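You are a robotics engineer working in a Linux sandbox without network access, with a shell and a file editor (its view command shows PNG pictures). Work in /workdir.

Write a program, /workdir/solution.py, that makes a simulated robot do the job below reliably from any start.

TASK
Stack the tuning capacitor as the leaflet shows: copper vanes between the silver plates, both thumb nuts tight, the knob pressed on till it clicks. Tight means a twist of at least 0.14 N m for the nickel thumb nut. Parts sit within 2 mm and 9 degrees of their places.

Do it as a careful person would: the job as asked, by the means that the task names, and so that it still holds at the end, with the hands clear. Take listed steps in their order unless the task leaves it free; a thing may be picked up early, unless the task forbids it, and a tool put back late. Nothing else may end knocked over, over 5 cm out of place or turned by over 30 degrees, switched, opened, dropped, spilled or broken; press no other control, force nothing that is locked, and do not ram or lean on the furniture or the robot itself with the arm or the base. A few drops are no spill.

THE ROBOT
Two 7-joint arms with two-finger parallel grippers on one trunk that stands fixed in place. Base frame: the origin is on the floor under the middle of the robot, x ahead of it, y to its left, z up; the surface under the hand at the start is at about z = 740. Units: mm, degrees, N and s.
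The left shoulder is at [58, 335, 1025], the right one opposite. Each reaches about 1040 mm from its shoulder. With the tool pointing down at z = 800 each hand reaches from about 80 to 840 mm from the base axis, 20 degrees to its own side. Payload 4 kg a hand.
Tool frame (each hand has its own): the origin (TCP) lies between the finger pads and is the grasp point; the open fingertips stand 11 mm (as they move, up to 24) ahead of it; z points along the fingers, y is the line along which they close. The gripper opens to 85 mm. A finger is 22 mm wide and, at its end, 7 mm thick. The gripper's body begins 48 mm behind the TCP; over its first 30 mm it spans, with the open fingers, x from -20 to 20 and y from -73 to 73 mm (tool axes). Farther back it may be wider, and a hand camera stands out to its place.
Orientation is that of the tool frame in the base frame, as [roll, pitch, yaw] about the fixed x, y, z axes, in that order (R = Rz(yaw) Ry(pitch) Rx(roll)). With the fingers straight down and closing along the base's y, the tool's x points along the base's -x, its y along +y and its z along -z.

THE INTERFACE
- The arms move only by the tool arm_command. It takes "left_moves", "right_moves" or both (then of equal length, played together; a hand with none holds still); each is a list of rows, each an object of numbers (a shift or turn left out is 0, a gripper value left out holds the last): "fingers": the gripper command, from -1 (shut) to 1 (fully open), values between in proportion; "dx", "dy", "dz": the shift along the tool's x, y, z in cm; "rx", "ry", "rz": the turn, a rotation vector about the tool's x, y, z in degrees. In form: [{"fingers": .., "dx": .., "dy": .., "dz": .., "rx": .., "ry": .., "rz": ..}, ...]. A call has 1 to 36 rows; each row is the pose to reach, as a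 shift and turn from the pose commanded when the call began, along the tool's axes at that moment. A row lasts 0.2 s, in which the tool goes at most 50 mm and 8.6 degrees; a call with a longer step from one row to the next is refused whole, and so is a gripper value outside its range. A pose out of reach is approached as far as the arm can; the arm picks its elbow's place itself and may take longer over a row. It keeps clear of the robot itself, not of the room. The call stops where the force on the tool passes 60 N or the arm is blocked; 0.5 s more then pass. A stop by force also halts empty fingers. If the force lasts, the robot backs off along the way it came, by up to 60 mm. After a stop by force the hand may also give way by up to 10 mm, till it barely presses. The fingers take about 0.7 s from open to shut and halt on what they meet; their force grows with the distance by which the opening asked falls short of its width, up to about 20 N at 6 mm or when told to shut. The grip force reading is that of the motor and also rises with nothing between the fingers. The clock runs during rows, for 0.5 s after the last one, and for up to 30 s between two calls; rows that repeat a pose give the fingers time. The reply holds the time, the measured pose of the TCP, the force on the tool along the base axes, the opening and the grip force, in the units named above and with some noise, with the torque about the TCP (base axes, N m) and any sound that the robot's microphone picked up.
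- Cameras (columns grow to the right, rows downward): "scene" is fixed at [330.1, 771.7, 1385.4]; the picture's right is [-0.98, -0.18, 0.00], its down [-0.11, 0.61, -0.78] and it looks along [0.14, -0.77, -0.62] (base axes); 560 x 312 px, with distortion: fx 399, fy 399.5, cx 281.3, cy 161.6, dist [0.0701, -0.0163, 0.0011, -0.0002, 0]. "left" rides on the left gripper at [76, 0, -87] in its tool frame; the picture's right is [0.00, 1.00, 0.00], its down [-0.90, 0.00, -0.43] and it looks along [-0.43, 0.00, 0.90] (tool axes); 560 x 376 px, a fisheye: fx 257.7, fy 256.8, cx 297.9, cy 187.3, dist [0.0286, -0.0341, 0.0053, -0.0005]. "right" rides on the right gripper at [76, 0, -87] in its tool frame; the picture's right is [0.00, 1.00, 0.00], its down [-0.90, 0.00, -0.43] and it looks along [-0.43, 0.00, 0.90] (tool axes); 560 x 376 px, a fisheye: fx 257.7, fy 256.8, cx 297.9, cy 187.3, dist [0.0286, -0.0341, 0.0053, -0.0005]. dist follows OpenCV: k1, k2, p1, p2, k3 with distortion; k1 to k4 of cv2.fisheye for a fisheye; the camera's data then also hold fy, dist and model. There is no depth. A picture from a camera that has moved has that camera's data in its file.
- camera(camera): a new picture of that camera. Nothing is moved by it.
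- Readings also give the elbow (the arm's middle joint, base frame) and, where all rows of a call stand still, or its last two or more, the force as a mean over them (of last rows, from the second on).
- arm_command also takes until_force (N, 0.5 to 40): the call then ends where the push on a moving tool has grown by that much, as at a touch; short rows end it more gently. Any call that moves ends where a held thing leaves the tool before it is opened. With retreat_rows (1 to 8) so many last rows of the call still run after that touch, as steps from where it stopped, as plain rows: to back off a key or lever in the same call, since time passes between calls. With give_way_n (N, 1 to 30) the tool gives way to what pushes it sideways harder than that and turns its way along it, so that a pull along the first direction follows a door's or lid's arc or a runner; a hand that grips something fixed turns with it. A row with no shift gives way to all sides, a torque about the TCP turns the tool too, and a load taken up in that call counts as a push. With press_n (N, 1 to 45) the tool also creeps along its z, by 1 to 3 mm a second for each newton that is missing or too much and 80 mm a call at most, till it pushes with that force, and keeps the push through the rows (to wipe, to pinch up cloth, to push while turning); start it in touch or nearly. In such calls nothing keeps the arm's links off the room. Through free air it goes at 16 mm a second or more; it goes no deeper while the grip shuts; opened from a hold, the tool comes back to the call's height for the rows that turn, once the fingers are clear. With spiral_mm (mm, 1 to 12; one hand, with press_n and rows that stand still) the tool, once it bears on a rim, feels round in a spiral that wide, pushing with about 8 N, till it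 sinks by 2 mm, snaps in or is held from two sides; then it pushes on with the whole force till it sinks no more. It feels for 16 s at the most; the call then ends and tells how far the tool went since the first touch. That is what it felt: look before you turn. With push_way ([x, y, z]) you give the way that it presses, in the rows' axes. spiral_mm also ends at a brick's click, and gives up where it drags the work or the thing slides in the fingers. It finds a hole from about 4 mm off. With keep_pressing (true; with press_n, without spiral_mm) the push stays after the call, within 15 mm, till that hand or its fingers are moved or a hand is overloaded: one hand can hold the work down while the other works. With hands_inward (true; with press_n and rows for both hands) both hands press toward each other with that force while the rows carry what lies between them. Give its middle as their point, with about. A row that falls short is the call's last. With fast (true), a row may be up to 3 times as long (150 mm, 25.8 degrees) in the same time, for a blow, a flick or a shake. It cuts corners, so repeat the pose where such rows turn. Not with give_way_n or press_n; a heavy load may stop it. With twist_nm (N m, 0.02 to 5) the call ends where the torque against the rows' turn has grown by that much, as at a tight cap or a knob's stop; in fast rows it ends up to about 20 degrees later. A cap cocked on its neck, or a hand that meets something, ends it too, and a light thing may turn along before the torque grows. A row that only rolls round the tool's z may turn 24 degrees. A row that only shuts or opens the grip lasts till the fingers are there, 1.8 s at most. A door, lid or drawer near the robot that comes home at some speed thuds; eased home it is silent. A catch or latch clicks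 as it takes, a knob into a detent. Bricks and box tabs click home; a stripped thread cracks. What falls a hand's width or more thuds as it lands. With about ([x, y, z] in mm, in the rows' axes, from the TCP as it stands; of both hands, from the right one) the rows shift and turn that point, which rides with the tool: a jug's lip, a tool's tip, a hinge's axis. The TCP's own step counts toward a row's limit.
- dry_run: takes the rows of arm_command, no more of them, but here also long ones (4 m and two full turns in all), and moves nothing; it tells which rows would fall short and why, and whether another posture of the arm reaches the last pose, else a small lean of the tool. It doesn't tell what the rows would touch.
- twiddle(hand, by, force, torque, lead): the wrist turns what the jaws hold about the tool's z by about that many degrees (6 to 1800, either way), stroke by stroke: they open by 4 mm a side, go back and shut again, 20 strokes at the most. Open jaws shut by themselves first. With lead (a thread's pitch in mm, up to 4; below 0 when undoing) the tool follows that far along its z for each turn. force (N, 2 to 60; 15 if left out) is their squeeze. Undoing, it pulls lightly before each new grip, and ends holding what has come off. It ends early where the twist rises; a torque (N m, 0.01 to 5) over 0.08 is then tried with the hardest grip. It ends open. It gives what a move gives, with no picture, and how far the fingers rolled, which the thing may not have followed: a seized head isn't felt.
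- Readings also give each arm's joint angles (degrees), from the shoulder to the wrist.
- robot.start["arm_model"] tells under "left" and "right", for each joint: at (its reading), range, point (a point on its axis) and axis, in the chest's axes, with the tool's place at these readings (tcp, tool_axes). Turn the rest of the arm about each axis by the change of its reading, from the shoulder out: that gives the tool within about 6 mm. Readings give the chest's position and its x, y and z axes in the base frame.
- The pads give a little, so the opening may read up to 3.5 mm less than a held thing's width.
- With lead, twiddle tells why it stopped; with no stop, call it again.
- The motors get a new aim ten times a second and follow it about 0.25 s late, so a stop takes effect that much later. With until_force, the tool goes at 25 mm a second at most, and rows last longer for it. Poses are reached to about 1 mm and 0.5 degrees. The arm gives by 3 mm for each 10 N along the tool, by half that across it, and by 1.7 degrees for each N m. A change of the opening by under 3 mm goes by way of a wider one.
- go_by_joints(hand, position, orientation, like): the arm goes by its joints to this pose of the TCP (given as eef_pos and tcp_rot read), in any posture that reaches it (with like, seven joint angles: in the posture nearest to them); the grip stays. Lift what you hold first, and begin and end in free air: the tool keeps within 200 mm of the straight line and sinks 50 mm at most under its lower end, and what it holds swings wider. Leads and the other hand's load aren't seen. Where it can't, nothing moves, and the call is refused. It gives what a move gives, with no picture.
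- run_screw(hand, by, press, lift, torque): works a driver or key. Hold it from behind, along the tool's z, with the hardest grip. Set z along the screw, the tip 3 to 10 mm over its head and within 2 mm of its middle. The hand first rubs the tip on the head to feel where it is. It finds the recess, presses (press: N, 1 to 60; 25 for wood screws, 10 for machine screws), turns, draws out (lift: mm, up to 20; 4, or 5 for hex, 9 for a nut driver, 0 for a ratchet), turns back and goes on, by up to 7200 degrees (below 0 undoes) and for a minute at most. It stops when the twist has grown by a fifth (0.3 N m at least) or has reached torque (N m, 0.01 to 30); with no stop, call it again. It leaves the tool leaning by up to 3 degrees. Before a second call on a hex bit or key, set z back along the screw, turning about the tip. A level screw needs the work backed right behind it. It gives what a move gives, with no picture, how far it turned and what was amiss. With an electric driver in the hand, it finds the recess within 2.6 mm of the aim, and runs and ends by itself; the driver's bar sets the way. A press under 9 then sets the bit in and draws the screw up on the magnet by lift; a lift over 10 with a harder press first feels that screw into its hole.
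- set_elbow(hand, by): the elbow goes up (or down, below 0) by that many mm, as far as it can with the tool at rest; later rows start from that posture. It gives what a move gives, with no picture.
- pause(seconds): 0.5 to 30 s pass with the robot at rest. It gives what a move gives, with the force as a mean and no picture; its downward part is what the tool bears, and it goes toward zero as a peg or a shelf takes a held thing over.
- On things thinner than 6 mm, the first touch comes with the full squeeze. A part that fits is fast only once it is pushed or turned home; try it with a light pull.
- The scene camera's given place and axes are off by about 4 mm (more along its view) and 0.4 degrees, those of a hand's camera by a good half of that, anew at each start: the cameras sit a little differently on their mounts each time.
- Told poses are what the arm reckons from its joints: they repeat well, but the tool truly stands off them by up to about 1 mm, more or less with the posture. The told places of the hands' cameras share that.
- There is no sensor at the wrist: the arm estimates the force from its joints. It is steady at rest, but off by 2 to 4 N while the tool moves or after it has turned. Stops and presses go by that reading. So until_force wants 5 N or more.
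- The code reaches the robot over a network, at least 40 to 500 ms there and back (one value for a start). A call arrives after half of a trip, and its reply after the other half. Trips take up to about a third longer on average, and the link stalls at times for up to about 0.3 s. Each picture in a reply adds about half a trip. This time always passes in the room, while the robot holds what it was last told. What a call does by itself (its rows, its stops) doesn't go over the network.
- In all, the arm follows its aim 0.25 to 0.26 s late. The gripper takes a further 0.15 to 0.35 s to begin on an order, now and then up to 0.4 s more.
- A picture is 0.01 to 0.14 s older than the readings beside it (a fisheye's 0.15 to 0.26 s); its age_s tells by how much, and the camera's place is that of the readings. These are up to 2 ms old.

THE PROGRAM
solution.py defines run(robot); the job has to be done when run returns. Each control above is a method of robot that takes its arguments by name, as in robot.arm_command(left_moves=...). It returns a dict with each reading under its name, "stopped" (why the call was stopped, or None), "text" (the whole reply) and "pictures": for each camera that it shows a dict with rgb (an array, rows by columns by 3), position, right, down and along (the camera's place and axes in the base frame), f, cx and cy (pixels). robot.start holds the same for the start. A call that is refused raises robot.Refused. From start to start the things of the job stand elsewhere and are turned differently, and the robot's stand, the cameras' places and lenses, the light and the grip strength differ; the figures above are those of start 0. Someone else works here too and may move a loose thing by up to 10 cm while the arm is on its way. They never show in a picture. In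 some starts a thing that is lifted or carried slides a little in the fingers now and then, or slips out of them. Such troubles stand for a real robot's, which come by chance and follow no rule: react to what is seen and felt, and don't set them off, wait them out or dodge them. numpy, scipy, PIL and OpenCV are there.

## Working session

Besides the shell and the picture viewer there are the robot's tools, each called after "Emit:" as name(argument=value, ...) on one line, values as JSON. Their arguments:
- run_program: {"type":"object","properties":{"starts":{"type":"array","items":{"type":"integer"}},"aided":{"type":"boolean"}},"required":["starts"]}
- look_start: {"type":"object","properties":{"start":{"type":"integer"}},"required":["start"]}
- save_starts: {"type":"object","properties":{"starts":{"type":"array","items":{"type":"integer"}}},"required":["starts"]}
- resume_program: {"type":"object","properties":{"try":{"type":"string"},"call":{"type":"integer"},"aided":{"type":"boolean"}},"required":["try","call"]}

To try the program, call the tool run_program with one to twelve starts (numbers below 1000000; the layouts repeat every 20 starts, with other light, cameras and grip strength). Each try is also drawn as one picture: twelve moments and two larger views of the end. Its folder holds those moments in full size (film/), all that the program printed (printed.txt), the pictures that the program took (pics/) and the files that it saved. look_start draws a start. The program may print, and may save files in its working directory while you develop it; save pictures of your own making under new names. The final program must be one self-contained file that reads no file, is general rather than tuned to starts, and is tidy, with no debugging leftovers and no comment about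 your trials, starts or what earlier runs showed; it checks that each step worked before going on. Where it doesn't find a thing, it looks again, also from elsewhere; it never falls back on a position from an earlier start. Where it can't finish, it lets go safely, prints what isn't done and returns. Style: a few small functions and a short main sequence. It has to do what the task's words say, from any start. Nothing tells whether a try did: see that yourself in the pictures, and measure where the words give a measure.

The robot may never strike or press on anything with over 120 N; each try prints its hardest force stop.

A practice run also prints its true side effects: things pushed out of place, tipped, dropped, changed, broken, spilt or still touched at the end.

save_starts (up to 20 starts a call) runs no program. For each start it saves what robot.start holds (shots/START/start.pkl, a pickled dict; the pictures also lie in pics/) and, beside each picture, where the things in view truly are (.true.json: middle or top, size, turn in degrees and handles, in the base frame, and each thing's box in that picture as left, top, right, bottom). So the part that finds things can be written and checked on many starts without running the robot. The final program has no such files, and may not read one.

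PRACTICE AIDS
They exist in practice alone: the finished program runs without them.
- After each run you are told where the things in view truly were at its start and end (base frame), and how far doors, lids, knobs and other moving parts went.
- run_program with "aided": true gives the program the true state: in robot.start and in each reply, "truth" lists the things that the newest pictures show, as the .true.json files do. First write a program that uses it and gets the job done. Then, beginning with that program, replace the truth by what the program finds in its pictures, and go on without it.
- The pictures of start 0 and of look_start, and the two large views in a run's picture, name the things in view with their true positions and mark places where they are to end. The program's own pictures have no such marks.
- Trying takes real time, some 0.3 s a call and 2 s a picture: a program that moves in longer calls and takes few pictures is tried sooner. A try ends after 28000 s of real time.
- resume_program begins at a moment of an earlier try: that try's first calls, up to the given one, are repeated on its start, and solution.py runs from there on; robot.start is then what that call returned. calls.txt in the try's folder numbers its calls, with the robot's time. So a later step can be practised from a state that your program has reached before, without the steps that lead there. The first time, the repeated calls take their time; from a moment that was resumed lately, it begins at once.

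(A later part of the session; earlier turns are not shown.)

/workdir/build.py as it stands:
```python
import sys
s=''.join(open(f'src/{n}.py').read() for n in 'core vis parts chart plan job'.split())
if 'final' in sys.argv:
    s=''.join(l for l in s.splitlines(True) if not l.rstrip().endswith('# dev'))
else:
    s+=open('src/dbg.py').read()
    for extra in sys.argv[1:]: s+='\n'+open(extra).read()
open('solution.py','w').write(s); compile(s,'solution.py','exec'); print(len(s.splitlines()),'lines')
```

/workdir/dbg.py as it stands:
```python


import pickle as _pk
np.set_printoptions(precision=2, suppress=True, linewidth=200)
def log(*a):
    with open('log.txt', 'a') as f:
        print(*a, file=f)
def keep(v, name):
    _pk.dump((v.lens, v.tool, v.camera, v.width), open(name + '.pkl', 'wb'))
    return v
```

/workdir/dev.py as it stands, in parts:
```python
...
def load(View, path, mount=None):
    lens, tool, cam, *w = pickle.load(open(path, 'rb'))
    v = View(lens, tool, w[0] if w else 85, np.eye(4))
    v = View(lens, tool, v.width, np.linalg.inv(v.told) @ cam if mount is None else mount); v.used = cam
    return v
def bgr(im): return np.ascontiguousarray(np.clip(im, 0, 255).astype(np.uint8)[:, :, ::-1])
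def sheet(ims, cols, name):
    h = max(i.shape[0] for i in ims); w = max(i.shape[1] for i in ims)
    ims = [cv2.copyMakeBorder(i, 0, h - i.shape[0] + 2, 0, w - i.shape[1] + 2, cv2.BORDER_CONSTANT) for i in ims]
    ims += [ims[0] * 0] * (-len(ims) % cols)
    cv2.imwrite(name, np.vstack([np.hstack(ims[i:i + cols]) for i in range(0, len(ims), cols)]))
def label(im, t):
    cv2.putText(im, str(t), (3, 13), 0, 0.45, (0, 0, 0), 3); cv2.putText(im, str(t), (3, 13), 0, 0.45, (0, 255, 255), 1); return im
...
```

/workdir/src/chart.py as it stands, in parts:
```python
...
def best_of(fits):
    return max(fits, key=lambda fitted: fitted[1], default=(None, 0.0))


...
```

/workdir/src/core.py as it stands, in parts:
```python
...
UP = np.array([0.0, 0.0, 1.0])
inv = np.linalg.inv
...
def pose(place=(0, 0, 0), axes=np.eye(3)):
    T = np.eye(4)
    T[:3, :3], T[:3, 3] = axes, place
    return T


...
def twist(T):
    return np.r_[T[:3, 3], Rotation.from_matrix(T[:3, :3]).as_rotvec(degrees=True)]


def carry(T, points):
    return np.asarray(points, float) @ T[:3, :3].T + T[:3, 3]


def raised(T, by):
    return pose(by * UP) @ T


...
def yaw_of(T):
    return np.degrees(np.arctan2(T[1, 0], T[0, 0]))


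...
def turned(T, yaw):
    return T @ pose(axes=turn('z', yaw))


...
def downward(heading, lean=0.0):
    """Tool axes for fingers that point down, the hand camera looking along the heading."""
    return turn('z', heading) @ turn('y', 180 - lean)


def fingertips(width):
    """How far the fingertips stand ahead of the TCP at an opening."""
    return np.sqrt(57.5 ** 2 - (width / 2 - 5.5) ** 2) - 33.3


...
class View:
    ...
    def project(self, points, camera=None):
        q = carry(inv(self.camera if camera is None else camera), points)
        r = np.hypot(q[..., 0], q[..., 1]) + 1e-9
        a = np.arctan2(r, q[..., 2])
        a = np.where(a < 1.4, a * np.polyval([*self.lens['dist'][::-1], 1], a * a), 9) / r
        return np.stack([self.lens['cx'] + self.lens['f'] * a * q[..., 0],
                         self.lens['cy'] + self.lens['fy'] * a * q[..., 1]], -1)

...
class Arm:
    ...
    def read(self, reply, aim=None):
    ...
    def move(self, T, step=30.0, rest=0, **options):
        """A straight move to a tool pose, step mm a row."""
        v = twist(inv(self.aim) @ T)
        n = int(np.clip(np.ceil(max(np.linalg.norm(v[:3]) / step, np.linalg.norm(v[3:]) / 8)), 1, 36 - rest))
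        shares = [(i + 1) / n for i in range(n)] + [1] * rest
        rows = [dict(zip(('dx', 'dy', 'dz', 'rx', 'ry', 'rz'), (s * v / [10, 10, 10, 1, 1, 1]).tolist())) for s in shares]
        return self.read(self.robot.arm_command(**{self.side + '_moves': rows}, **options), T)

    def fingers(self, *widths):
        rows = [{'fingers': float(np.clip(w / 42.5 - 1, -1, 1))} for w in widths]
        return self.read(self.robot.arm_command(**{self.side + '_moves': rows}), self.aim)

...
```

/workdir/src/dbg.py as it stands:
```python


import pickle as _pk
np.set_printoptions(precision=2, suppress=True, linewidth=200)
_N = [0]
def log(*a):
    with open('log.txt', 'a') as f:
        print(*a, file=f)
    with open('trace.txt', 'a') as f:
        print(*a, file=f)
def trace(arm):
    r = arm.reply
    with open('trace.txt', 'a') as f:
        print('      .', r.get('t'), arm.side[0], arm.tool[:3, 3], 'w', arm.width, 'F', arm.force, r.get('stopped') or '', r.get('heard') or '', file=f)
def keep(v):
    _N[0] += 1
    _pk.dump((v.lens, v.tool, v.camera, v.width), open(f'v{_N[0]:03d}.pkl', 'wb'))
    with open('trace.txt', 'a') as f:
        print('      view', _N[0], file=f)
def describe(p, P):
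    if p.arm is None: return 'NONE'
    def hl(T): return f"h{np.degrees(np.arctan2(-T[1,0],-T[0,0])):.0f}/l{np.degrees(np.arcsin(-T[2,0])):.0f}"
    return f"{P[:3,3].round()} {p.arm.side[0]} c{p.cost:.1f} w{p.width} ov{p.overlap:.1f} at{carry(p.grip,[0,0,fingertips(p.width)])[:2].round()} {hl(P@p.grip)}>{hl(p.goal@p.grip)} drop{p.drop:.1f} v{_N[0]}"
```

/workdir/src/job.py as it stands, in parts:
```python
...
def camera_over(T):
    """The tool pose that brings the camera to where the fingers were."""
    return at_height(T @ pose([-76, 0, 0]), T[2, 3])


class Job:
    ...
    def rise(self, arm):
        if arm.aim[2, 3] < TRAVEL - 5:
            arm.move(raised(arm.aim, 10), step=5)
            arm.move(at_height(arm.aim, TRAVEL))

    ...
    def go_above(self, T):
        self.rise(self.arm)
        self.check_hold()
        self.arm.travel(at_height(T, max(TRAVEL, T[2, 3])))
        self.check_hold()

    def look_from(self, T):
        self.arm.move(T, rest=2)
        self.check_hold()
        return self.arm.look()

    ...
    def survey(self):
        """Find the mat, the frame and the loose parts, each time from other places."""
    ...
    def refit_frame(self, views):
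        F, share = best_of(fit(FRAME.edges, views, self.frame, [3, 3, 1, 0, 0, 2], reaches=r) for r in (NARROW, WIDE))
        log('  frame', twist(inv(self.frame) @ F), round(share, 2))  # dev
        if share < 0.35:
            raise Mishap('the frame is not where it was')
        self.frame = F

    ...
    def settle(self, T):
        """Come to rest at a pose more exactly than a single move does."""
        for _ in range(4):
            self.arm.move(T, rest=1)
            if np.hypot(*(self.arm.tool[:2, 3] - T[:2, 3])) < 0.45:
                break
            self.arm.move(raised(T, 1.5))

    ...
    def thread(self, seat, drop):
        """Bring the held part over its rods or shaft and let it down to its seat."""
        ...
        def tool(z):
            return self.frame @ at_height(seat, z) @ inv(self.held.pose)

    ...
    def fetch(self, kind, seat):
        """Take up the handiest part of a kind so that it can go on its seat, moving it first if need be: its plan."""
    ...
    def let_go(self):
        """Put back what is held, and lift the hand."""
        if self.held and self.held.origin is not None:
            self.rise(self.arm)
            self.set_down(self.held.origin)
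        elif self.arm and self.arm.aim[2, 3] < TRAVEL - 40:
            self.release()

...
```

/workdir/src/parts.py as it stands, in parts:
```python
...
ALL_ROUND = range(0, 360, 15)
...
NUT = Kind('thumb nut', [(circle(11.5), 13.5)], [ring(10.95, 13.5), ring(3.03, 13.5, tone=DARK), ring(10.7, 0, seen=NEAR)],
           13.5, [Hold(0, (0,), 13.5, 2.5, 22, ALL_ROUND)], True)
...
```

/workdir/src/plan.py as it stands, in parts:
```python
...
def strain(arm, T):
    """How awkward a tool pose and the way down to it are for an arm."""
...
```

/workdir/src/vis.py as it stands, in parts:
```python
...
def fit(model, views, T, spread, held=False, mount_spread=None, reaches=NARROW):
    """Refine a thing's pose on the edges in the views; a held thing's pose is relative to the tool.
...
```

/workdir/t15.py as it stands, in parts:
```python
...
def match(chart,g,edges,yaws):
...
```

```bash
cd /workdir && grep -n -B3 -A3 "twiddle" runs/013_start0/trace.txt | tail -34 | cut -c1-200; grep -h -m3 -A0 twiddle runs/013_start0/log.txt | cut -c1-900; grep -h twiddle runs/013_start0/log.txt | tail -3 | cut -c1-900; grep -h twiddle runs/013_start3/log.txt | tail -1 | cut -c1-900
```

```text
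1043-      . 1483.0 l [470.1 130.6 905.9] w 32.8 F [1.2 0.9 0. ]  
1044-      . 1484.4 l [470.1 130.6 894.7] w 32.8 F [0.4 1.5 0. ]  
--
1093-      . 1535.3 l [471.7  40.1 882.2] w 32.3 F [ 0.7 -1.8  1.4]  
1094-      . 1537.1 l [471.3  40.2 867.4] w 32.3 F [0.9 0.9 0.7]  
1095-      . 1599.3 l [470.5  41.  866.5] w 34.1 F [-1.7  6.  -0.4]  
1096:  twiddle ['chest axes: [[1.0, 0.0, 0.0], [0.0, 1.0, 0.0], [0.0, 0.0, 1.0]]', 'fingers rolled: 930.0', 'strokes: 6'] -1.0759066241215578
1097-      . 1600.5 l [471.   41.  876.8] w 34.1 F [-1.9  5.7 -1.4]  
1098-      . 1601.5 l [470.8  41.1 906. ] w 34.1 F [-2.9  5.8 -0.8]  
1099-      . 1611.4 l [471.6  40.1 905.2] w 34.1 F [-0.7  1.2 -1. ]  
--
1107-      . 1619.0 l [471.3  40.2 878.1] w 31.9 F [ 0.   2.5 -0.4]  
1108-      . 1620.8 l [471.3  40.1 864.5] w 31.9 F [-0.4 -0.3  0.7]  
1109-      . 1683.1 l [470.5  40.5 862. ] w 34.1 F [-1.1  2.   0.2]  
1110:  twiddle ['chest axes: [[1.0, 0.0, 0.0], [0.0, 1.0, 0.0], [0.0, 0.0, 1.0]]', 'fingers rolled: 930.0', 'strokes: 6'] -2.5993177397764384
1111-      . 1684.5 l [470.8  40.4 872.2] w 34.1 F [-2.6  2.2 -1. ]  
1112-      . 1685.7 l [471.1  41.3 905.8] w 34.1 F [-1.9  2.1 -1. ]  
1113-      . 1695.6 l [470.8  39.9 904.9] w 34.1 F [-0.5 -1.  -0.4]  
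--
1121-      . 1703.1 l [470.9  40.6 876. ] w 31.9 F [-1.3  0.1 -1.4]  
1122-      . 1704.9 l [471.6  40.3 862.2] w 31.9 F [ 1.6 -0.4  1.1]  
1123-      . 1778.9 l [471.2  40.2 862.1] w 33.7 F [-0.8  2.2  0.6]  
1124:  twiddle ['chest axes: [[1.0, 0.0, 0.0], [0.0, 1.0, 0.0], [0.0, 0.0, 1.0]]', 'fingers rolled: 713.0', 'strokes: 8'] -0.14768325230033952
1125-      . 1780.2 l [471.2  40.  872. ] w 33.7 F [-0.1  1.1 -0.3]  
1126-      . 1781.4 l [470.8  40.5 904.3] w 33.7 F [0.4 1.  1.1]  
1127-      . 1788.1 l [471.   40.2 905.2] w 33.7 F [ 0.3 -0.8  0.4]  
--
1142-      . 1803.5 l [471.5  39.7 876.9] w 32.3 F [-0.4 -1.1  0.6]  
1143-      . 1805.5 l [471.4  40.4 860.9] w 31.9 F [-1.6  0.   1.3]  
1144-      . 1871.0 l [474.1  42.  859.4] w 0.0 F [ 1.2 -1.2 -1.1] the grip shut on nothing 
1145:  twiddle ['fingers rolled: 451.0', 'strokes: 6', 'stopped: the grip shut on nothing'] -2.140815675233057
1146-      . 1872.3 l [473.9  41.8 869.7] w 0.0 F [ 1.1  0.1 -0.2]  
1147-      . 1873.6 l [474.1  42.1 905.1] w 0.0 F [-0.6  0.5  0.8]  
1148-      . 1878.9 l [471.9  40.6 905.3] w 0.0 F [1.4 0.  0.9]  
  twiddle ['chest axes: [[1.0, 0.0, 0.0], [0.0, 1.0, 0.0], [0.0, 0.0, 1.0]]', 'fingers rolled: 930.0', 'strokes: 6'] -1.550341465052611
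--
  twiddle ['chest axes: [[1.0, 0.0, 0.0], [0.0, 1.0, 0.0], [0.0, 0.0, 1.0]]', 'fingers rolled: 930.0', 'strokes: 6'] -2.0743922564441846
--
  twiddle ['fingers rolled: 686.0', 'strokes: 8', 'stopped: the twist at the wrist rose to the torque asked for'] -0.2531528034926396
  twiddle ['chest axes: [[1.0, 0.0, 0.0], [0.0, 1.0, 0.0], [0.0, 0.0, 1.0]]', 'fingers rolled: 930.0', 'strokes: 6'] -2.5993177397764384
  twiddle ['chest axes: [[1.0, 0.0, 0.0], [0.0, 1.0, 0.0], [0.0, 0.0, 1.0]]', 'fingers rolled: 713.0', 'strokes: 8'] -0.14768325230033952
  twiddle ['fingers rolled: 451.0', 'strokes: 6', 'stopped: the grip shut on nothing'] -2.140815675233057
  twiddle ['fingers rolled: 352.0', 'strokes: 4', 'stopped: the twist at the wrist rose to the torque asked for'] -0.8956018796051239
```

```bash
cd /workdir && sed -n 1126,1160p runs/013_start0/trace.txt | grep view; cat > s1.py <<'E'
import sys
from dev import *
def trace(a): pass
def log(*a): print(*a)
for f in 'core vis parts chart'.split(): exec(open('src/'+f+'.py').read())
# s1.py run start cols zoom n n n  -> v/s.png
run,st,cols=sys.argv[1],sys.argv[2],int(sys.argv[3]); z=float(sys.argv[4]); ims=[]
for n in sys.argv[5:]:
    v=load(View,f'runs/{int(run):03d}_start{st}/v{int(n):03d}.pkl'); im=bgr(v.rgb)
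    if z>1:
        c=v.project(carry(v.tool,[[0,0,25]]))[0]; w,h=280/z*1.4,188/z*1.6
        M=np.array([[z,0,-(c[0]-w/2*1.0)*z],[0,z,-(c[1]-h/2)*z]]); im=cv2.warpAffine(im,M,(int(w*z),int(h*z)),flags=cv2.INTER_CUBIC)
    else: im=cv2.resize(im,None,fx=z,fy=z,interpolation=cv2.INTER_AREA)
    ims.append(label(im,n))
sheet(ims,cols,'v/s.png')
E
python s1.py 13 0 2 1 177 178 179 180
```

```text
      view 179
      view 180
      view 181
      view 182
```

View /workdir/v/s.png

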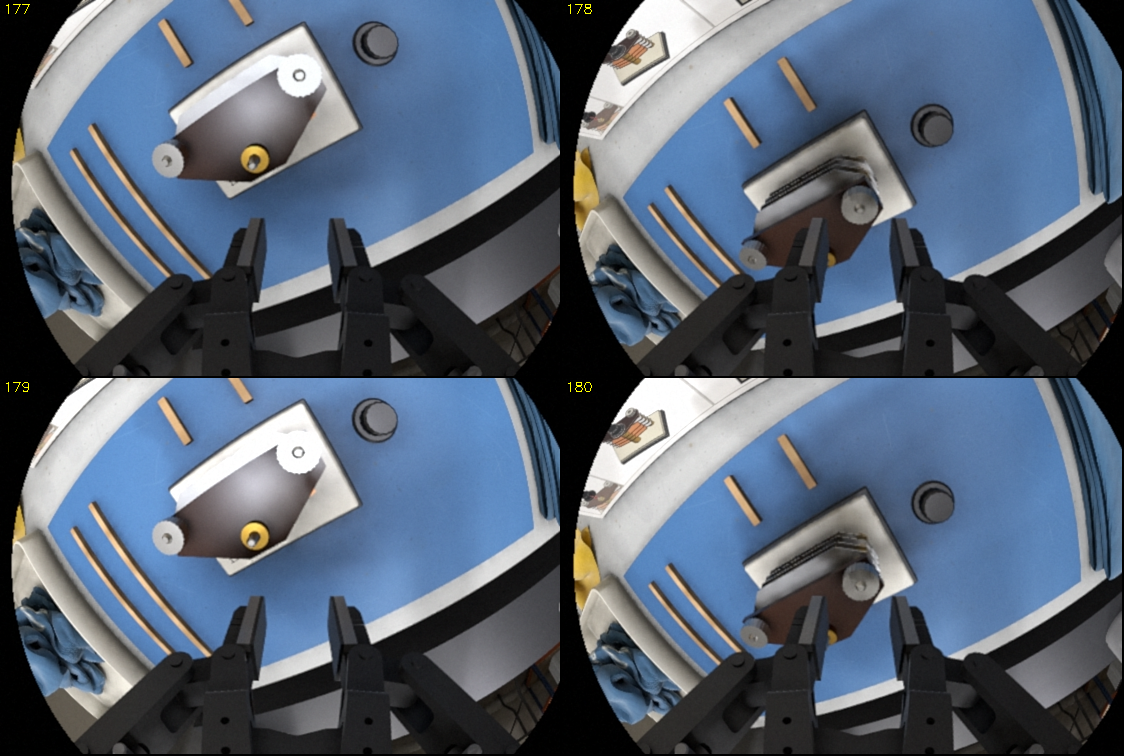

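```bash
cd /workdir && python - <<'E'
import json,glob
f=glob.glob('shots/0/**/*left*.true.json',recursive=True)[0]
d=json.load(open(f)); print({k:v for k,v in d.items() if k!='things'})
for t in d['things']:
    if 'nut' in t['name'] or 'frame' in t['name']: print(t)
E
cat > x1.py <<'E'
def truth(arm):
    r = arm.robot.camera(camera=arm.side)
    tr = r.get('truth') or []
    tr = tr['things'] if isinstance(tr, dict) else tr
    return [(t['name'][-5:], t['centre'], t.get('yaw')) for t in tr if 'frame' in t['name'] or ('nut' in t['name'] and t['centre'][2] > 800)]
def mom(arm):
    return arm.reply[arm.side + '_moment']
def run(robot):
    job = Job(robot)
    job.survey()
    seat = pose([15, 45, 83.8]); start = raised(seat, 5.5)
    for i in range(3):
        try:
            plan = job.fetch(NUT, start)
            job.thread(turned(start, yaw_of(inv(job.frame @ start) @ plan.goal)), plan.drop)
            break
        except Mishap as e:
            log('MISHAP', e); job.let_go(); job.survey()
    arm = job.arm
    def approach(zs):
        S = job.frame @ seat
        T = min([pose(S[:3, 3] + (2.5 + fingertips(22)) * UP, downward(h)) for h in ALL_ROUND], key=lambda T: strain(arm, T))
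        job.go_above(T); arm.fingers(32)
        views = [job.look_from(V) for V in (camera_over(raised(T, 35)), raised(T, 35))]
        job.refit_frame(views)
        P, share = best_of(fit(NUT.edges, views, raised(job.frame @ seat, z), [0.5, 0.5, 3, 0, 0, 0]) for z in zs)
        log('  nut', twist(inv(job.frame @ seat) @ P), round(share, 2), truth(arm))
        T = pose(P[:3, 3] - S[:3, 3]) @ T
        job.settle(raised(T, 14)); arm.move(T, step=3, until_force=8)
        return T
    for i in range(4):
        T = approach((-3, 0, 3, 6))
        r = arm.read(robot.twiddle(hand=arm.side, by=900, force=10, lead=1.0))
        log('  twiddle', r['text'].split('\n')[-3:][1:], arm.tool[2, 3] - T[2, 3], mom(arm), r['t'])
        st = arm.stopped
        job.rise(arm)
        if st: break
    for rep in range(2):
        T = approach((-3, 0, 3, 6))
        arm.move(turned(T, -30), rest=2); T = arm.aim
        arm.read(robot.pause(seconds=1), T); log('open', mom(arm), arm.force)
        arm.fingers(0); arm.read(robot.pause(seconds=1), T); log('shut', mom(arm), arm.force, arm.width, arm.reply[arm.side + '_finger_force'])
        for k in range(1, 25):
            arm.move(turned(T, 3 * k), rest=4)
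            log('   ', 3 * k, round(twist(inv(T) @ arm.tool)[5], 1), mom(arm), arm.force, arm.width, truth(arm) if k % 3 == 0 else '')
            if abs(mom(arm)[2]) > 0.4: break
        arm.fingers(32); arm.read(robot.pause(seconds=1), arm.aim); log('open', mom(arm), arm.force, truth(arm))
        job.rise(arm)
E
python build.py x1.py
```

```text
{'time_s': 0.0}
{'name': 'capacitor frame', 'centre': [456.0, 85.0, 802.0], 'size': [144.0, 106.0, 103.0], 'yaw': -90.0, 'tilt': 0, 'foot_top_z': [751.0, 854.0], 'box': [129, 60, 254, 147]}
1081 lines
```

Emit:
run_program(starts=[0,3,20,40], aided=true)

```text
start 0: the program ran to its end; ended at 508 s after 211 calls; force stops 0; side effects: none; picture: runs/014_start0/film.png
truly, at the start (base frame, mm): capacitor frame middle [456.0, 85.0, 802.0], turned -90.0 degrees; fixed plate middle [325.0, 280.0, 761.0], turned -90.0 degrees; brass spacer middle [512.0, 202.0, 756.0], turned -178.0 degrees; brass spacer middle [287.0, 88.0, 756.0], turned 138.0 degrees; copper moving vane middle [326.0, -120.0, 757.0], turned -90.0 degrees; fixed plate middle [395.0, 280.0, 761.0], turned -90.0 degrees; brass spacer middle [259.0, 43.0, 745.0], turned 17.0 degrees; brass spacer middle [276.0, -106.0, 756.0], turned -81.0 degrees; copper moving vane middle [414.0, -120.0, 757.0], turned -90.0 degrees; fixed plate middle [465.0, 280.0, 761.0], turned -90.0 degrees; brass spacer middle [242.0, 296.0, 745.0], turned -60.0 degrees; brass spacer middle [342.0, 106.0, 756.0], turned 83.0 degrees; copper moving vane middle [502.0, -120.0, 757.0], turned -90.0 degrees; fixed plate middle [535.0, 280.0, 761.0], turned -90.0 degrees; brass spacer middle [276.0, 218.0, 756.0], turned 110.0 degrees; brass spacer middle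 [339.0, 199.0, 756.0], turned 153.0 degrees
truly, at the end (base frame, mm): capacitor frame middle [456.0, 86.0, 802.0], turned -90.0 degrees; fixed plate middle [325.0, 280.0, 761.0], turned -90.0 degrees; brass spacer middle [512.0, 202.0, 756.0], turned -178.0 degrees; brass spacer middle [287.0, 88.0, 756.0], turned 138.0 degrees; copper moving vane middle [326.0, -120.0, 757.0], turned -90.0 degrees; fixed plate middle [395.0, 280.0, 761.0], turned -90.0 degrees; brass spacer middle [259.0, 43.0, 745.0], turned 17.0 degrees; brass spacer middle [276.0, -106.0, 756.0], turned -81.0 degrees; copper moving vane middle [414.0, -120.0, 757.0], turned -90.0 degrees; fixed plate middle [465.0, 280.0, 761.0], turned -90.0 degrees; brass spacer middle [242.0, 296.0, 745.0], turned -60.0 degrees; brass spacer middle [342.0, 106.0, 756.0], turned 83.0 degrees; copper moving vane middle [502.0, -120.0, 757.0], turned -90.0 degrees; fixed plate middle [535.0, 280.0, 761.0], turned -90.0 degrees; brass spacer middle [276.0, 218.0, 756.0], turned 110.0 degrees; brass spacer middle [339.0, 199.0, 756.0], turned 153.0 degrees

start 3: the program ran to its end; ended at 457 s after 205 calls; force stops 0; side effects: none; picture: runs/014_start3/film.png
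truly, at the start (base frame, mm): capacitor frame middle [456.0, 85.0, 802.0], turned -90.0 degrees; fixed plate middle [325.0, 280.0, 761.0], turned -90.0 degrees; brass spacer middle [516.0, -14.0, 756.0], turned 147.0 degrees; brass spacer middle [542.0, 173.0, 756.0], turned -77.0 degrees; copper moving vane middle [318.0, -126.0, 757.0], turned 26.0 degrees; fixed plate middle [395.0, 280.0, 761.0], turned -90.0 degrees; brass spacer middle [258.0, 61.0, 745.0], turned -4.0 degrees; brass spacer middle [304.0, 7.0, 756.0], turned 79.0 degrees; copper moving vane middle [414.0, -120.0, 757.0], turned -90.0 degrees; fixed plate middle [465.0, 280.0, 761.0], turned -90.0 degrees; brass spacer middle [242.0, -50.0, 745.0], turned 48.0 degrees; brass spacer middle [365.0, 202.0, 756.0], turned -149.0 degrees; copper moving vane middle [502.0, -120.0, 757.0], turned -90.0 degrees; fixed plate middle [535.0, 280.0, 761.0], turned -90.0 degrees; brass spacer middle [549.0, -45.0, 756.0], turned 10.0 degrees; brass spacer middle [452.0, 190.0, 756.0], turned 27.0 degrees
truly, at the end (base frame, mm): capacitor frame middle [456.0, 85.0, 802.0], turned -90.0 degrees; fixed plate middle [325.0, 280.0, 761.0], turned -90.0 degrees; brass spacer middle [516.0, -14.0, 756.0], turned 147.0 degrees; brass spacer middle [542.0, 173.0, 756.0], turned -77.0 degrees; copper moving vane middle [318.0, -126.0, 757.0], turned 26.0 degrees; fixed plate middle [395.0, 280.0, 761.0], turned -90.0 degrees; brass spacer middle [258.0, 61.0, 745.0], turned -4.0 degrees; brass spacer middle [304.0, 7.0, 756.0], turned 79.0 degrees; copper moving vane middle [414.0, -120.0, 757.0], turned -90.0 degrees; fixed plate middle [465.0, 280.0, 761.0], turned -90.0 degrees; brass spacer middle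 [242.0, -50.0, 745.0], turned 48.0 degrees; brass spacer middle [365.0, 202.0, 756.0], turned -149.0 degrees; copper moving vane middle [502.0, -120.0, 757.0], turned -90.0 degrees; fixed plate middle [535.0, 280.0, 761.0], turned -90.0 degrees; brass spacer middle [549.0, -45.0, 756.0], turned 10.0 degrees; brass spacer middle [452.0, 190.0, 756.0], turned 27.0 degrees

start 20: the program ran to its end; ended at 591 s after 239 calls; force stops 0; side effects: none; picture: runs/014_start20/film.png
truly, at the start (base frame, mm): capacitor frame middle [456.0, 85.0, 802.0], turned -90.0 degrees; fixed plate middle [325.0, 280.0, 761.0], turned -90.0 degrees; brass spacer middle [512.0, 202.0, 756.0], turned -178.0 degrees; brass spacer middle [287.0, 88.0, 756.0], turned 138.0 degrees; copper moving vane middle [326.0, -120.0, 757.0], turned -90.0 degrees; fixed plate middle [395.0, 280.0, 761.0], turned -90.0 degrees; brass spacer middle [259.0, 43.0, 745.0], turned 17.0 degrees; brass spacer middle [276.0, -106.0, 756.0], turned -81.0 degrees; copper moving vane middle [414.0, -120.0, 757.0], turned -90.0 degrees; fixed plate middle [465.0, 280.0, 761.0], turned -90.0 degrees; brass spacer middle [242.0, 296.0, 745.0], turned -60.0 degrees; brass spacer middle [342.0, 106.0, 756.0], turned 83.0 degrees; copper moving vane middle [502.0, -120.0, 757.0], turned -90.0 degrees; fixed plate middle [535.0, 280.0, 761.0], turned -90.0 degrees; brass spacer middle [276.0, 218.0, 756.0], turned 110.0 degrees; brass spacer middle [339.0, 199.0, 756.0], turned 153.0 degrees
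truly, at the end (base frame, mm): capacitor frame middle [456.0, 85.0, 802.0], turned -90.0 degrees; fixed plate middle [325.0, 280.0, 761.0], turned -90.0 degrees; brass spacer middle [512.0, 202.0, 756.0], turned -178.0 degrees; brass spacer middle [287.0, 88.0, 756.0], turned 138.0 degrees; copper moving vane middle [326.0, -120.0, 757.0], turned -90.0 degrees; fixed plate middle [395.0, 280.0, 761.0], turned -90.0 degrees; brass spacer middle [259.0, 43.0, 745.0], turned 17.0 degrees; brass spacer middle [276.0, -106.0, 756.0], turned -81.0 degrees; copper moving vane middle [414.0, -120.0, 757.0], turned -90.0 degrees; fixed plate middle [465.0, 280.0, 761.0], turned -90.0 degrees; brass spacer middle [242.0, 296.0, 745.0], turned -60.0 degrees; brass spacer middle [342.0, 106.0, 756.0], turned 83.0 degrees; copper moving vane middle [502.0, -120.0, 757.0], turned -90.0 degrees; fixed plate middle [535.0, 280.0, 761.0], turned -90.0 degrees; brass spacer middle [276.0, 218.0, 756.0], turned 110.0 degrees; brass spacer middle [339.0, 199.0, 756.0], turned 153.0 degrees

start 40: the program ran to its end; ended at 598 s after 329 calls; force stops 0; side effects: none; picture: runs/014_start40/film.png
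truly, at the start (base frame, mm): capacitor frame middle [456.0, 85.0, 802.0], turned -90.0 degrees; fixed plate middle [325.0, 280.0, 761.0], turned -90.0 degrees; brass spacer middle [512.0, 202.0, 756.0], turned -178.0 degrees; brass spacer middle [287.0, 88.0, 756.0], turned 138.0 degrees; copper moving vane middle [326.0, -120.0, 757.0], turned -90.0 degrees; fixed plate middle [395.0, 280.0, 761.0], turned -90.0 degrees; brass spacer middle [259.0, 43.0, 745.0], turned 17.0 degrees; brass spacer middle [276.0, -106.0, 756.0], turned -81.0 degrees; copper moving vane middle [414.0, -120.0, 757.0], turned -90.0 degrees; fixed plate middle [465.0, 280.0, 761.0], turned -90.0 degrees; brass spacer middle [242.0, 296.0, 745.0], turned -60.0 degrees; brass spacer middle [342.0, 106.0, 756.0], turned 83.0 degrees; copper moving vane middle [502.0, -120.0, 757.0], turned -90.0 degrees; fixed plate middle [535.0, 280.0, 761.0], turned -90.0 degrees; brass spacer middle [276.0, 218.0, 756.0], turned 110.0 degrees; brass spacer middle [339.0, 199.0, 756.0], turned 153.0 degrees
truly, at the end (base frame, mm): capacitor frame middle [457.0, 85.0, 802.0], turned -90.0 degrees; fixed plate middle [325.0, 280.0, 761.0], turned -90.0 degrees; brass spacer middle [512.0, 202.0, 756.0], turned -178.0 degrees; brass spacer middle [287.0, 88.0, 756.0], turned 138.0 degrees; copper moving vane middle [326.0, -120.0, 757.0], turned -90.0 degrees; fixed plate middle [395.0, 280.0, 761.0], turned -90.0 degrees; brass spacer middle [259.0, 43.0, 745.0], turned 17.0 degrees; brass spacer middle [276.0, -106.0, 756.0], turned -81.0 degrees; copper moving vane middle [414.0, -120.0, 757.0], turned -90.0 degrees; fixed plate middle [465.0, 280.0, 761.0], turned -90.0 degrees; brass spacer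 middle [242.0, 296.0, 745.0], turned -60.0 degrees; brass spacer middle [342.0, 106.0, 756.0], turned 83.0 degrees; copper moving vane middle [502.0, -120.0, 757.0], turned -90.0 degrees; fixed plate middle [535.0, 280.0, 761.0], turned -90.0 degrees; brass spacer middle [276.0, 218.0, 756.0], turned 110.0 degrees; brass spacer middle [339.0, 199.0, 756.0], turned 153.0 degrees
```

```bash
cd /workdir && grep -v -e found -e brassy runs/014_start0/log.txt | sed -e 's/capacitor //; s/  */ /g; s/\.0\b//g' | cut -c1-170 | tail -n +5 | head -90
```

```text
 near [ 0.18 -0.03 -0.11 0. 0. 0. ] 0.86
 held [ 0.08 -0.11 0. 0. -0. 0. ] 0.73 width 21.1
 frame [-0.24 -0.32 0.06 0. 0. 0.04] 0.93
 same [-0.12 0.34 0.03 0. -0. 0. ] 0.7 slid [ 0.05 0.06 0.47 -0.45 0.17 0. ] 0.68
 down 0.7615565585970216 None False
 frame [0.18 0.28 0.07 0. 0. 0.05] 0.85
 nut [ 0.15 -0.22 5.84 0. 0. 0. ] 0.75 [('frame', [456, 85, 802], -90)]
 twiddle ['fingers rolled: 900', 'strokes: 6'] -1.404360302749751 [-0.68, -0.09, -0.21] 211.3
 frame [-0.16 0.25 -0.1 0. 0. 0. ] 0.89
 nut [ 0.09 -0.19 3.52 0. 0. 0. ] 0.77 [('frame', [456, 85, 802], -90)]
 twiddle ['fingers rolled: 900', 'strokes: 6'] -1.484198029842446 [-0.44, -0.26, -0.4] 291.9
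 frame [-0.06 -0.11 -0.27 0. 0. 0.03] 0.92
 nut [ 0.09 -0.14 0.8 0. 0. 0. ] 0.83 [('frame', [456, 86, 802], -90)]
 twiddle ['strokes: 4', 'stopped: it turns too hard, or the strokes slip, at about 0.22 N m'] 0.10795447915143086 [-0.17, -0.47, -0.44] 344.8
 frame [-0.19 -0.04 0.28 0. 0. 0.07] 0.89
 nut [ 0.21 -0.11 0.04 0. 0. -0. ] 0.67 [('frame', [456, 86, 802], -90)]
open [-0.08, -0.02, -0.13] [-0.3 -0.2 -1.4]
shut [-0.05, -0.1, -0.12] [-0.7 0.3 -1.6] 21.1 19.9
 3 2.8 [0.07, -0.13, 0.1] [-1.4 -0.1 -1.3] 21.6 
 6 5.6 [0.11, -0.46, 0.07] [-2.1 -0.3 -0.9] 21.6 
 9 8.8 [-0.05, -0.43, 0.07] [-1.8 0.7 -1.6] 22 [('frame', [456, 86, 802], -90)]
 12 11.7 [-0.24, -0.25, -0.01] [-1.1 0.8 -0.9] 22 
 15 14.9 [-0.08, -0.12, 0.08] [-1. 1.3 -1.9] 22 
 18 17.8 [-0.09, -0.21, 0.13] [-1.7 1.1 -1.6] 22 [('frame', [456, 86, 802], -90)]
 21 21.2 [0.19, 0.04, -0.01] [-0.1 -1. -1.1] 22 
 24 23.9 [0.02, -0.02, 0.08] [ 0.7 -0.8 -1.1] 21.6 
 27 27.2 [0.12, 0.15, 0.05] [-0.1 -0.3 -0.5] 21.6 [('frame', [456, 86, 802], -90)]
 30 30 [0.01, 0.08, -0.1] [-0.3 -0.4 -1.8] 21.1 
 33 32.9 [-0.12, -0.07, 0.19] [-0.2 -0.1 -2.2] 21.6 
 36 35.7 [-0.09, 0.05, 0.21] [ 0. 1.1 -2.4] 21.6 [('frame', [456, 86, 802], -90)]
 39 38.8 [-0.3, 0.13, 0.04] [-0.6 1.1 -2. ] 21.6 
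 42 41.7 [-0.13, 0.18, 0.05] [ 0.3 0.4 -0.9] 22 
 45 44.8 [-0.14, -0.03, -0.04] [-0.7 1. -1.1] 22 [('frame', [456, 86, 802], -90)]
 48 47.7 [0.04, 0.05, -0.05] [-0.7 -0.1 -1. ] 22 
 51 51 [-0.18, -0.27, -0.09] [-1.2 0.8 -0.8] 22 
 54 53.7 [-0.27, -0.07, -0.08] [-0.5 1.7 -0.5] 21.6 [('frame', [456, 86, 802], -90)]
 57 56.9 [0.01, -0.04, -0.14] [-1.4 0. -1.8] 21.6 
 60 59.9 [0.11, -0.15, -0.03] [-1.7 -0.2 -1.3] 21.1 
 63 62.8 [0.06, -0.19, 0.01] [-2.4 -0.2 -0.2] 21.6 [('frame', [456, 86, 802], -90)]
 66 65.6 [-0.02, -0.18, -0.08] [-2. -0.2 -1. ] 21.6 
 69 68.8 [-0.04, 0.12, -0.02] [-0.2 0.1 -1.2] 21.6 
 72 71.7 [-0.16, -0.16, -0.11] [-1.6 0.7 -1.1] 22 [('frame', [456, 86, 802], -90)]
open [-0.2, -0.16, -0.08] [-1. 1.4 -1.9] [('frame', [456, 86, 802], -90)]
 frame [ 0.27 0.28 0.09 0. 0. -0.05] 0.9
 nut [ 0.16 -0.21 0.09 0. 0. 0. ] 0.72 [('frame', [456, 86, 802], -90)]
open [0.06, 0.33, -0.01] [1.7 0. 2.1]
shut [0.11, 0.3, 0.01] [1.5 0.8 1.8] 21.1 19.9
 3 2.6 [0.25, 0.09, 0.12] [ 0. -0.7 1. ] 21.6 
 6 5.5 [0.09, 0.09, 0.16] [0.2 0. 1. ] 21.6 
 9 8.9 [0.17, 0.26, 0.03] [ 1. -0.2 1.6] 22 [('frame', [456, 86, 802], -90)]
 12 11.7 [0.39, 0.17, 0.09] [ 0.8 -1.2 2.3] 22 
 15 14.7 [0.05, 0.08, 0.07] [ 0.2 -1.1 1.6] 22 
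 18 18 [0.18, 0.06, -0.01] [ 0.3 -0.4 1.4] 22 [('frame', [456, 86, 802], -90)]
 21 21 [0, 0.1, 0.07] [ 0.7 -0.2 1.2] 22 
 24 24 [0.06, 0.22, 0] [ 0.9 -0.9 1.3] 21.6 
 27 26.9 [-0.1, 0.37, -0.11] [2.3 0.1 1.7] 21.6 [('frame', [456, 86, 802], -90)]
 30 30 [0.03, 0.27, 0.17] [ 1.8 -1. -0.4] 21.1 
 33 32.8 [0.03, 0.19, 0.04] [ 0.8 -0.5 -0.1] 21.6 
 36 35.7 [0.07, 0.14, 0.07] [ 0.6 -0.3 0.5] 21.6 [('frame', [456, 86, 802], -90)]
 39 38.6 [-0.01, 0.18, 0.18] [ 2.1 -0.1 1.1] 21.6 
 42 41.9 [0.11, 0.34, 0.18] [ 1.1 -1. 1.1] 22 
 45 44.8 [0.15, 0.19, 0.05] [ 1.4 -0.8 0.6] 22 [('frame', [456, 86, 802], -90)]
 48 47.9 [-0.06, 0.22, 0.09] [ 1. -0.1 1.6] 22 
 51 50.8 [0.14, 0.28, 0.05] [ 1.9 -0.9 1.8] 22 
 54 53.7 [0.09, 0.33, 0.06] [ 1.8 -0.8 1. ] 21.6 [('frame', [456, 86, 802], -90)]
 57 56.8 [-0.13, 0.29, 0.1] [2. 0.2 1.5] 21.6 
 60 60 [-0.04, 0.14, 0.01] [ 1.1 -3.8 0.8] 21.1 
 63 62.8 [0.04, 0.2, 0.03] [ 0.8 -0.3 0.9] 21.6 [('frame', [456, 86, 802], -90)]
 66 65.8 [0.31, 0.12, 0.03] [ 1.2 -2.8 1. ] 21.6 
 69 68.8 [0.18, -0.01, -0.06] [ 0.2 -0.3 0.9] 21.6 
 72 71.9 [0.01, -0.04, 0.07] [-0.5 0.8 2.1] 22 [('frame', [456, 86, 802], -90)]
open [0.02, 0, -0.04] [-0.1 0.8 2.1] [('frame', [456, 86, 802], -90)]
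```

```bash
cd /workdir && python - <<'E'
import re,numpy as np
for s in (0,3,20,40):
    L=open(f'runs/014_start{s}/log.txt').read().split('\n'); print('==',s)
    seq=[]
    for l in L:
        if 'twiddle' in l or 'MISHAP' in l or 'BLOCK' in l: print(l[:150])
        if l.startswith('  nut'): print(re.sub(r' +',' ',l)[:100])
        m=re.match(r'\s+(\d+) ([-\d.]+) \[([-\d.]+), ([-\d.]+), ([-\d.]+)\] \[.*?\] ([\d.]+)',l)
        if m: seq.append((float(m[5]),float(m[6])))
        if l.startswith('shut'): print(re.sub(r' +',' ',l))
        if l.startswith('open'):
            if seq: a=np.array(seq); print('   Mz',' '.join(f'{x*100:.0f}' for x in a[:,0]),'mean %.3f sd %.3f'%(a[:,0].mean(),a[:,0].std()),'\n   w',' '.join(f'{x-20:.1f}' for x in a[:,1])); seq=[]
            print(re.sub(r' +',' ',l))
E
grep -h "" runs/014_start0/trace.txt | head -3; python - <<'E'
import pickle
st=pickle.load(open('/workdir/shots/0/start.pkl','rb')); print([k for k in st])
E
```

```text
== 0
 nut [ 0.15 -0.22 5.84 0. 0. 0. ] 0.75 [('frame', [456.0, 85.0, 802.0], -90.0)]
  twiddle ['fingers rolled: 900.0', 'strokes: 6'] -1.404360302749751 [-0.68, -0.09, -0.21] 211.3
 nut [ 0.09 -0.19 3.52 0. 0. 0. ] 0.77 [('frame', [456.0, 85.0, 802.0], -90.0)]
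  twiddle ['fingers rolled: 900.0', 'strokes: 6'] -1.484198029842446 [-0.44, -0.26, -0.4] 291.9
 nut [ 0.09 -0.14 0.8 0. 0. 0. ] 0.83 [('frame', [456.0, 86.0, 802.0], -90.0)]
  twiddle ['strokes: 4', 'stopped: it turns too hard, or the strokes slip, at about 0.22 N m'] 0.10795447915143086 [-0.17, -0.47, -0.44] 344.8
 nut [ 0.21 -0.11 0.04 0. 0. -0. ] 0.67 [('frame', [456.0, 86.0, 802.0], -90.0)]
open [-0.08, -0.02, -0.13] [-0.3 -0.2 -1.4]
shut [-0.05, -0.1, -0.12] [-0.7 0.3 -1.6] 21.1 19.9
   Mz 10 7 7 -1 8 13 -1 8 5 -10 19 21 4 5 -4 -5 -9 -8 -14 -3 1 -8 -2 -11 mean 0.013 sd 0.091 
   w 1.6 1.6 2.0 2.0 2.0 2.0 2.0 1.6 1.6 1.1 1.6 1.6 1.6 2.0 2.0 2.0 2.0 1.6 1.6 1.1 1.6 1.6 1.6 2.0
open [-0.2, -0.16, -0.08] [-1. 1.4 -1.9] [('frame', [456.0, 86.0, 802.0], -90.0)]
 nut [ 0.16 -0.21 0.09 0. 0. 0. ] 0.72 [('frame', [456.0, 86.0, 802.0], -90.0)]
open [0.06, 0.33, -0.01] [1.7 0. 2.1]
shut [0.11, 0.3, 0.01] [1.5 0.8 1.8] 21.1 19.9
   Mz 12 16 3 9 7 -1 7 0 -11 17 4 7 18 18 5 9 5 6 10 1 3 3 -6 7 mean 0.062 sd 0.069 
   w 1.6 1.6 2.0 2.0 2.0 2.0 2.0 1.6 1.6 1.1 1.6 1.6 1.6 2.0 2.0 2.0 2.0 1.6 1.6 1.1 1.6 1.6 1.6 2.0
open [0.02, 0.0, -0.04] [-0.1 0.8 2.1] [('frame', [456.0, 86.0, 802.0], -90.0)]
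== 3
 nut [-0.03 -0. 6.07 0. 0. -0. ] 0.7 [('frame', [456.0, 85.0, 802.0], -90.0)]
  twiddle ['fingers rolled: 900.0', 'strokes: 6'] -3.1660831429853715 [-0.6, 0.14, -0.61] 189.7
 nut [-0.02 0.12 3.32 0. 0. -0. ] 0.83 [('frame', [456.0, 85.0, 802.0], -90.0)]
  twiddle ['fingers rolled: 900.0', 'strokes: 6'] -2.0487224941695104 [-0.51, 0.25, -0.51] 269.8
 nut [-0.09 0.09 0.96 0. 0. -0. ] 0.66 [('frame', [456.0, 85.0, 802.0], -90.0)]
  twiddle ['strokes: 5', 'stopped: it turns too hard, or the strokes slip, at about 0.25 N m'] -1.5643104736112718 [-0.41, 0.41, -0.37] 326.8
 nut [-0.01 0.28 -0.77 0. 0. 0. ] 0.62 [('frame', [456.0, 85.0, 802.0], -90.0)]
open [-0.28, 0.31, -0.07] [2.6 1.3 0.3]
shut [-0.16, 0.29, -0.09] [2.6 2. 0.2] 21.2 20.3
   Mz 10 13 15 24 11 19 9 9 3 17 19 7 20 2 19 -6 1 12 15 1 8 13 8 2 mean 0.105 sd 0.073 
   w 1.6 1.6 2.1 2.1 2.1 2.1 2.1 1.6 1.6 1.2 1.6 1.6 2.1 2.1 2.1 2.1 2.1 1.6 1.6 1.2 1.6 1.6 2.1 2.1
open [-0.16, 0.23, -0.07] [0.4 1.5 0.8] [('frame', [456.0, 85.0, 802.0], -90.0)]
 nut [ 0. 0.04 -0.26 0. 0. -0. ] 0.58 [('frame', [456.0, 85.0, 802.0], -90.0)]
open [-0.23, -0.08, 0.02] [-0.6 1.4 0.5]
shut [-0.28, -0.11, -0.01] [-0.5 1.5 0.4] 21.2 20.6
   Mz 26 24 17 -8 5 -6 2 16 9 8 19 11 -6 4 -12 1 -8 -2 2 9 10 7 -8 -14 mean 0.044 sd 0.109 
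   w 1.6 1.6 2.1 2.1 2.1 2.1 2.1 1.6 1.6 1.2 1.6 1.6 2.1 2.1 2.1 2.1 2.1 1.6 1.6 1.2 1.6 1.6 2.1 2.1
open [-0.3, 0.1, -0.26] [1.7 2.3 1.3] [('frame', [456.0, 85.0, 802.0], -90.0)]
== 20
MISHAP the fingers did not take the thumb nut
 nut [ 0.1 -0.12 6.25 0. 0. 0. ] 0.83 [('frame', [456.0, 85.0, 802.0], -90.0)]
  twiddle ['fingers rolled: 900.0', 'strokes: 6'] -1.8711462134759813 [0.81, -0.29, -0.36] 264.3
 nut [ 0.01 -0.12 3.68 0. 0. -0. ] 0.88 [('frame', [456.0, 85.0, 802.0], -90.0)]
  twiddle ['fingers rolled: 900.0', 'strokes: 6'] -1.3658018074675056 [0.57, -0.77, -0.23] 344.4
 nut [ 0.01 -0.01 1.02 0. 0. -0. ] 0.87 [('frame', [456.0, 85.0, 802.0], -90.0)]
  twiddle ['strokes: 12', 'stopped: it turns too hard, or the strokes slip, at about 0.29 N m'] 0.5608373918497591 [0.29, -0.15, -0.13] 452.5
 nut [-0.03 -0.04 -0.17 0. 0. 0. ] 0.87 [('frame', [456.0, 85.0, 802.0], -90.0)]
open [-0.03, 0.31, 0.08] [ 1.8 0.4 -1.3]
shut [-0.02, 0.29, 0.13] [ 1.7 1.8 -1.3] 21.3 23.5
   Mz 19 26 21 20 15 14 -4 19 -1 2 23 22 20 23 24 15 15 15 -5 7 21 22 17 23 mean 0.155 sd 0.089 
   w 1.3 1.7 1.7 2.0 2.0 2.0 2.0 1.7 1.7 1.3 1.3 1.7 1.7 2.0 2.0 2.0 2.0 1.7 1.7 1.3 1.3 1.7 1.7 2.0
open [0.23, 0.15, 0.05] [ 0.9 -0.8 -0.7] [('frame', [456.0, 85.0, 802.0], -90.0)]
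 nut [-0.05 -0.04 -0.16 0. 0. -0. ] 0.83 [('frame', [456.0, 85.0, 802.0], -90.0)]
open [0.23, -0.36, -0.01] [-1.4 -1.7 0.2]
shut [0.22, -0.29, -0.04] [-0.7 0.3 0.4] 21.3 23.6
   Mz 24 34 24 21 19 15 4 6 14 22 17 33 34 16 8 9 5 10 0 16 16 17 18 17 mean 0.166 sd 0.089 
   w 1.3 1.7 1.7 2.0 2.0 2.0 2.0 1.7 1.7 1.3 1.3 1.7 1.7 2.0 2.0 2.0 2.0 1.7 1.7 1.3 1.3 1.7 1.7 2.0
open [0.06, -0.18, -0.01] [-0.6 0. 1.5] [('frame', [456.0, 85.0, 802.0], -90.0)]
== 40
MISHAP no thumb nut was found
  BLOCKED at -2.7583931236285935
  BLOCKED at -3.9509958267324237
  BLOCKED at -2.927117572237421
MISHAP the thumb nut does not go on
  BLOCKED at -2.4276848611798414
  BLOCKED at -3.6123821051303366
  BLOCKED at -1.8458530376071849
MISHAP the thumb nut does not go on
 nut [-0.16 -0.08 -0.45 0. 0. -0. ] 0.35 [('frame', [456.0, 85.0, 802.0], -90.0)]
  twiddle ['strokes: 8', 'stopped: it turns too hard, or the strokes slip, at about 0.16 N m'] 1.8037527317553668 [0.44, 0.55, -0.1] 439.8
 nut [-0.02 -0.13 3.57 0. 0. 0. ] 0.34 [('frame', [456.0, 85.0, 802.0], -90.0)]
open [0.03, 0.08, 0.08] [ 0.1 -0.3 -0.8]
shut [-0.11, 0.08, -0.01] [ 0.8 3.2 -0.2] 5.7 31.6
   Mz -6 1 -1 -3 4 8 6 -10 2 -1 -8 -6 -4 8 5 11 5 9 12 -4 11 1 -4 -3 mean 0.014 sd 0.063 
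   w -14.3 -14.3 -14.3 -14.3 -14.8 -14.3 -14.3 -14.3 -14.3 -14.3 -14.3 -14.3 -14.3 -14.3 -14.8 -14.3 -14.3 -14.3 -14.3 -14.3 -14.3 -14.3 -14.3 -14.3
open [0.24, 0.1, -0.12] [ 0. -1.8 0.1] [('frame', [456.0, 85.0, 802.0], -90.0)]
 nut [-0.03 -0.03 3.53 0. 0. -0. ] 0.38 [('frame', [456.0, 85.0, 802.0], -90.0)]
open [-0.13, -0.01, 0.06] [-0.1 0.3 0.9]
shut [-0.15, -0.23, -0.05] [-1.7 2.8 1.1] 5.7 31.8
   Mz 3 -4 -3 -18 -3 -4 2 14 11 4 -2 6 11 6 5 10 0 -1 14 -8 3 0 5 3 mean 0.023 sd 0.071 
   w -14.3 -14.3 -14.3 -14.3 -14.8 -14.3 -14.3 -14.3 -14.3 -14.3 -14.3 -14.3 -14.3 -14.3 -14.8 -14.3 -14.3 -14.3 -14.3 -14.3 -14.3 -14.3 -14.3 -14.3
open [-0.06, 0.33, -0.05] [ 1.9 0.2 -0.3] [('frame', [457.0, 85.0, 802.0], -90.0)]
      . 0.0 l [ 497.   219.4 1004.2] w 85.1 F [0. 0. 0.]  
      . 0.0 r [ 491.4 -232.7 1040.2] w 85.1 F [0. 0. 0.]  
      . 11.4 r [ 380.2 -480.  1079.8] w 85.1 F [ 1.   1.  -1.4]  
['stopped', 'text', 't', 'left_eef_pos', 'left_tcp_rot', 'left_ft_force', 'left_moment', 'left_width', 'left_finger_force', 'left_joint angles', 'left_elbow', 'right_eef_pos', 'right_tcp_rot', 'right_ft_force', 'right_moment', 'right_width', 'right_finger_force', 'right_joint angles', 'right_elbow', 'chest position', 'chest axes', 'pictures', 'arm_model']
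```

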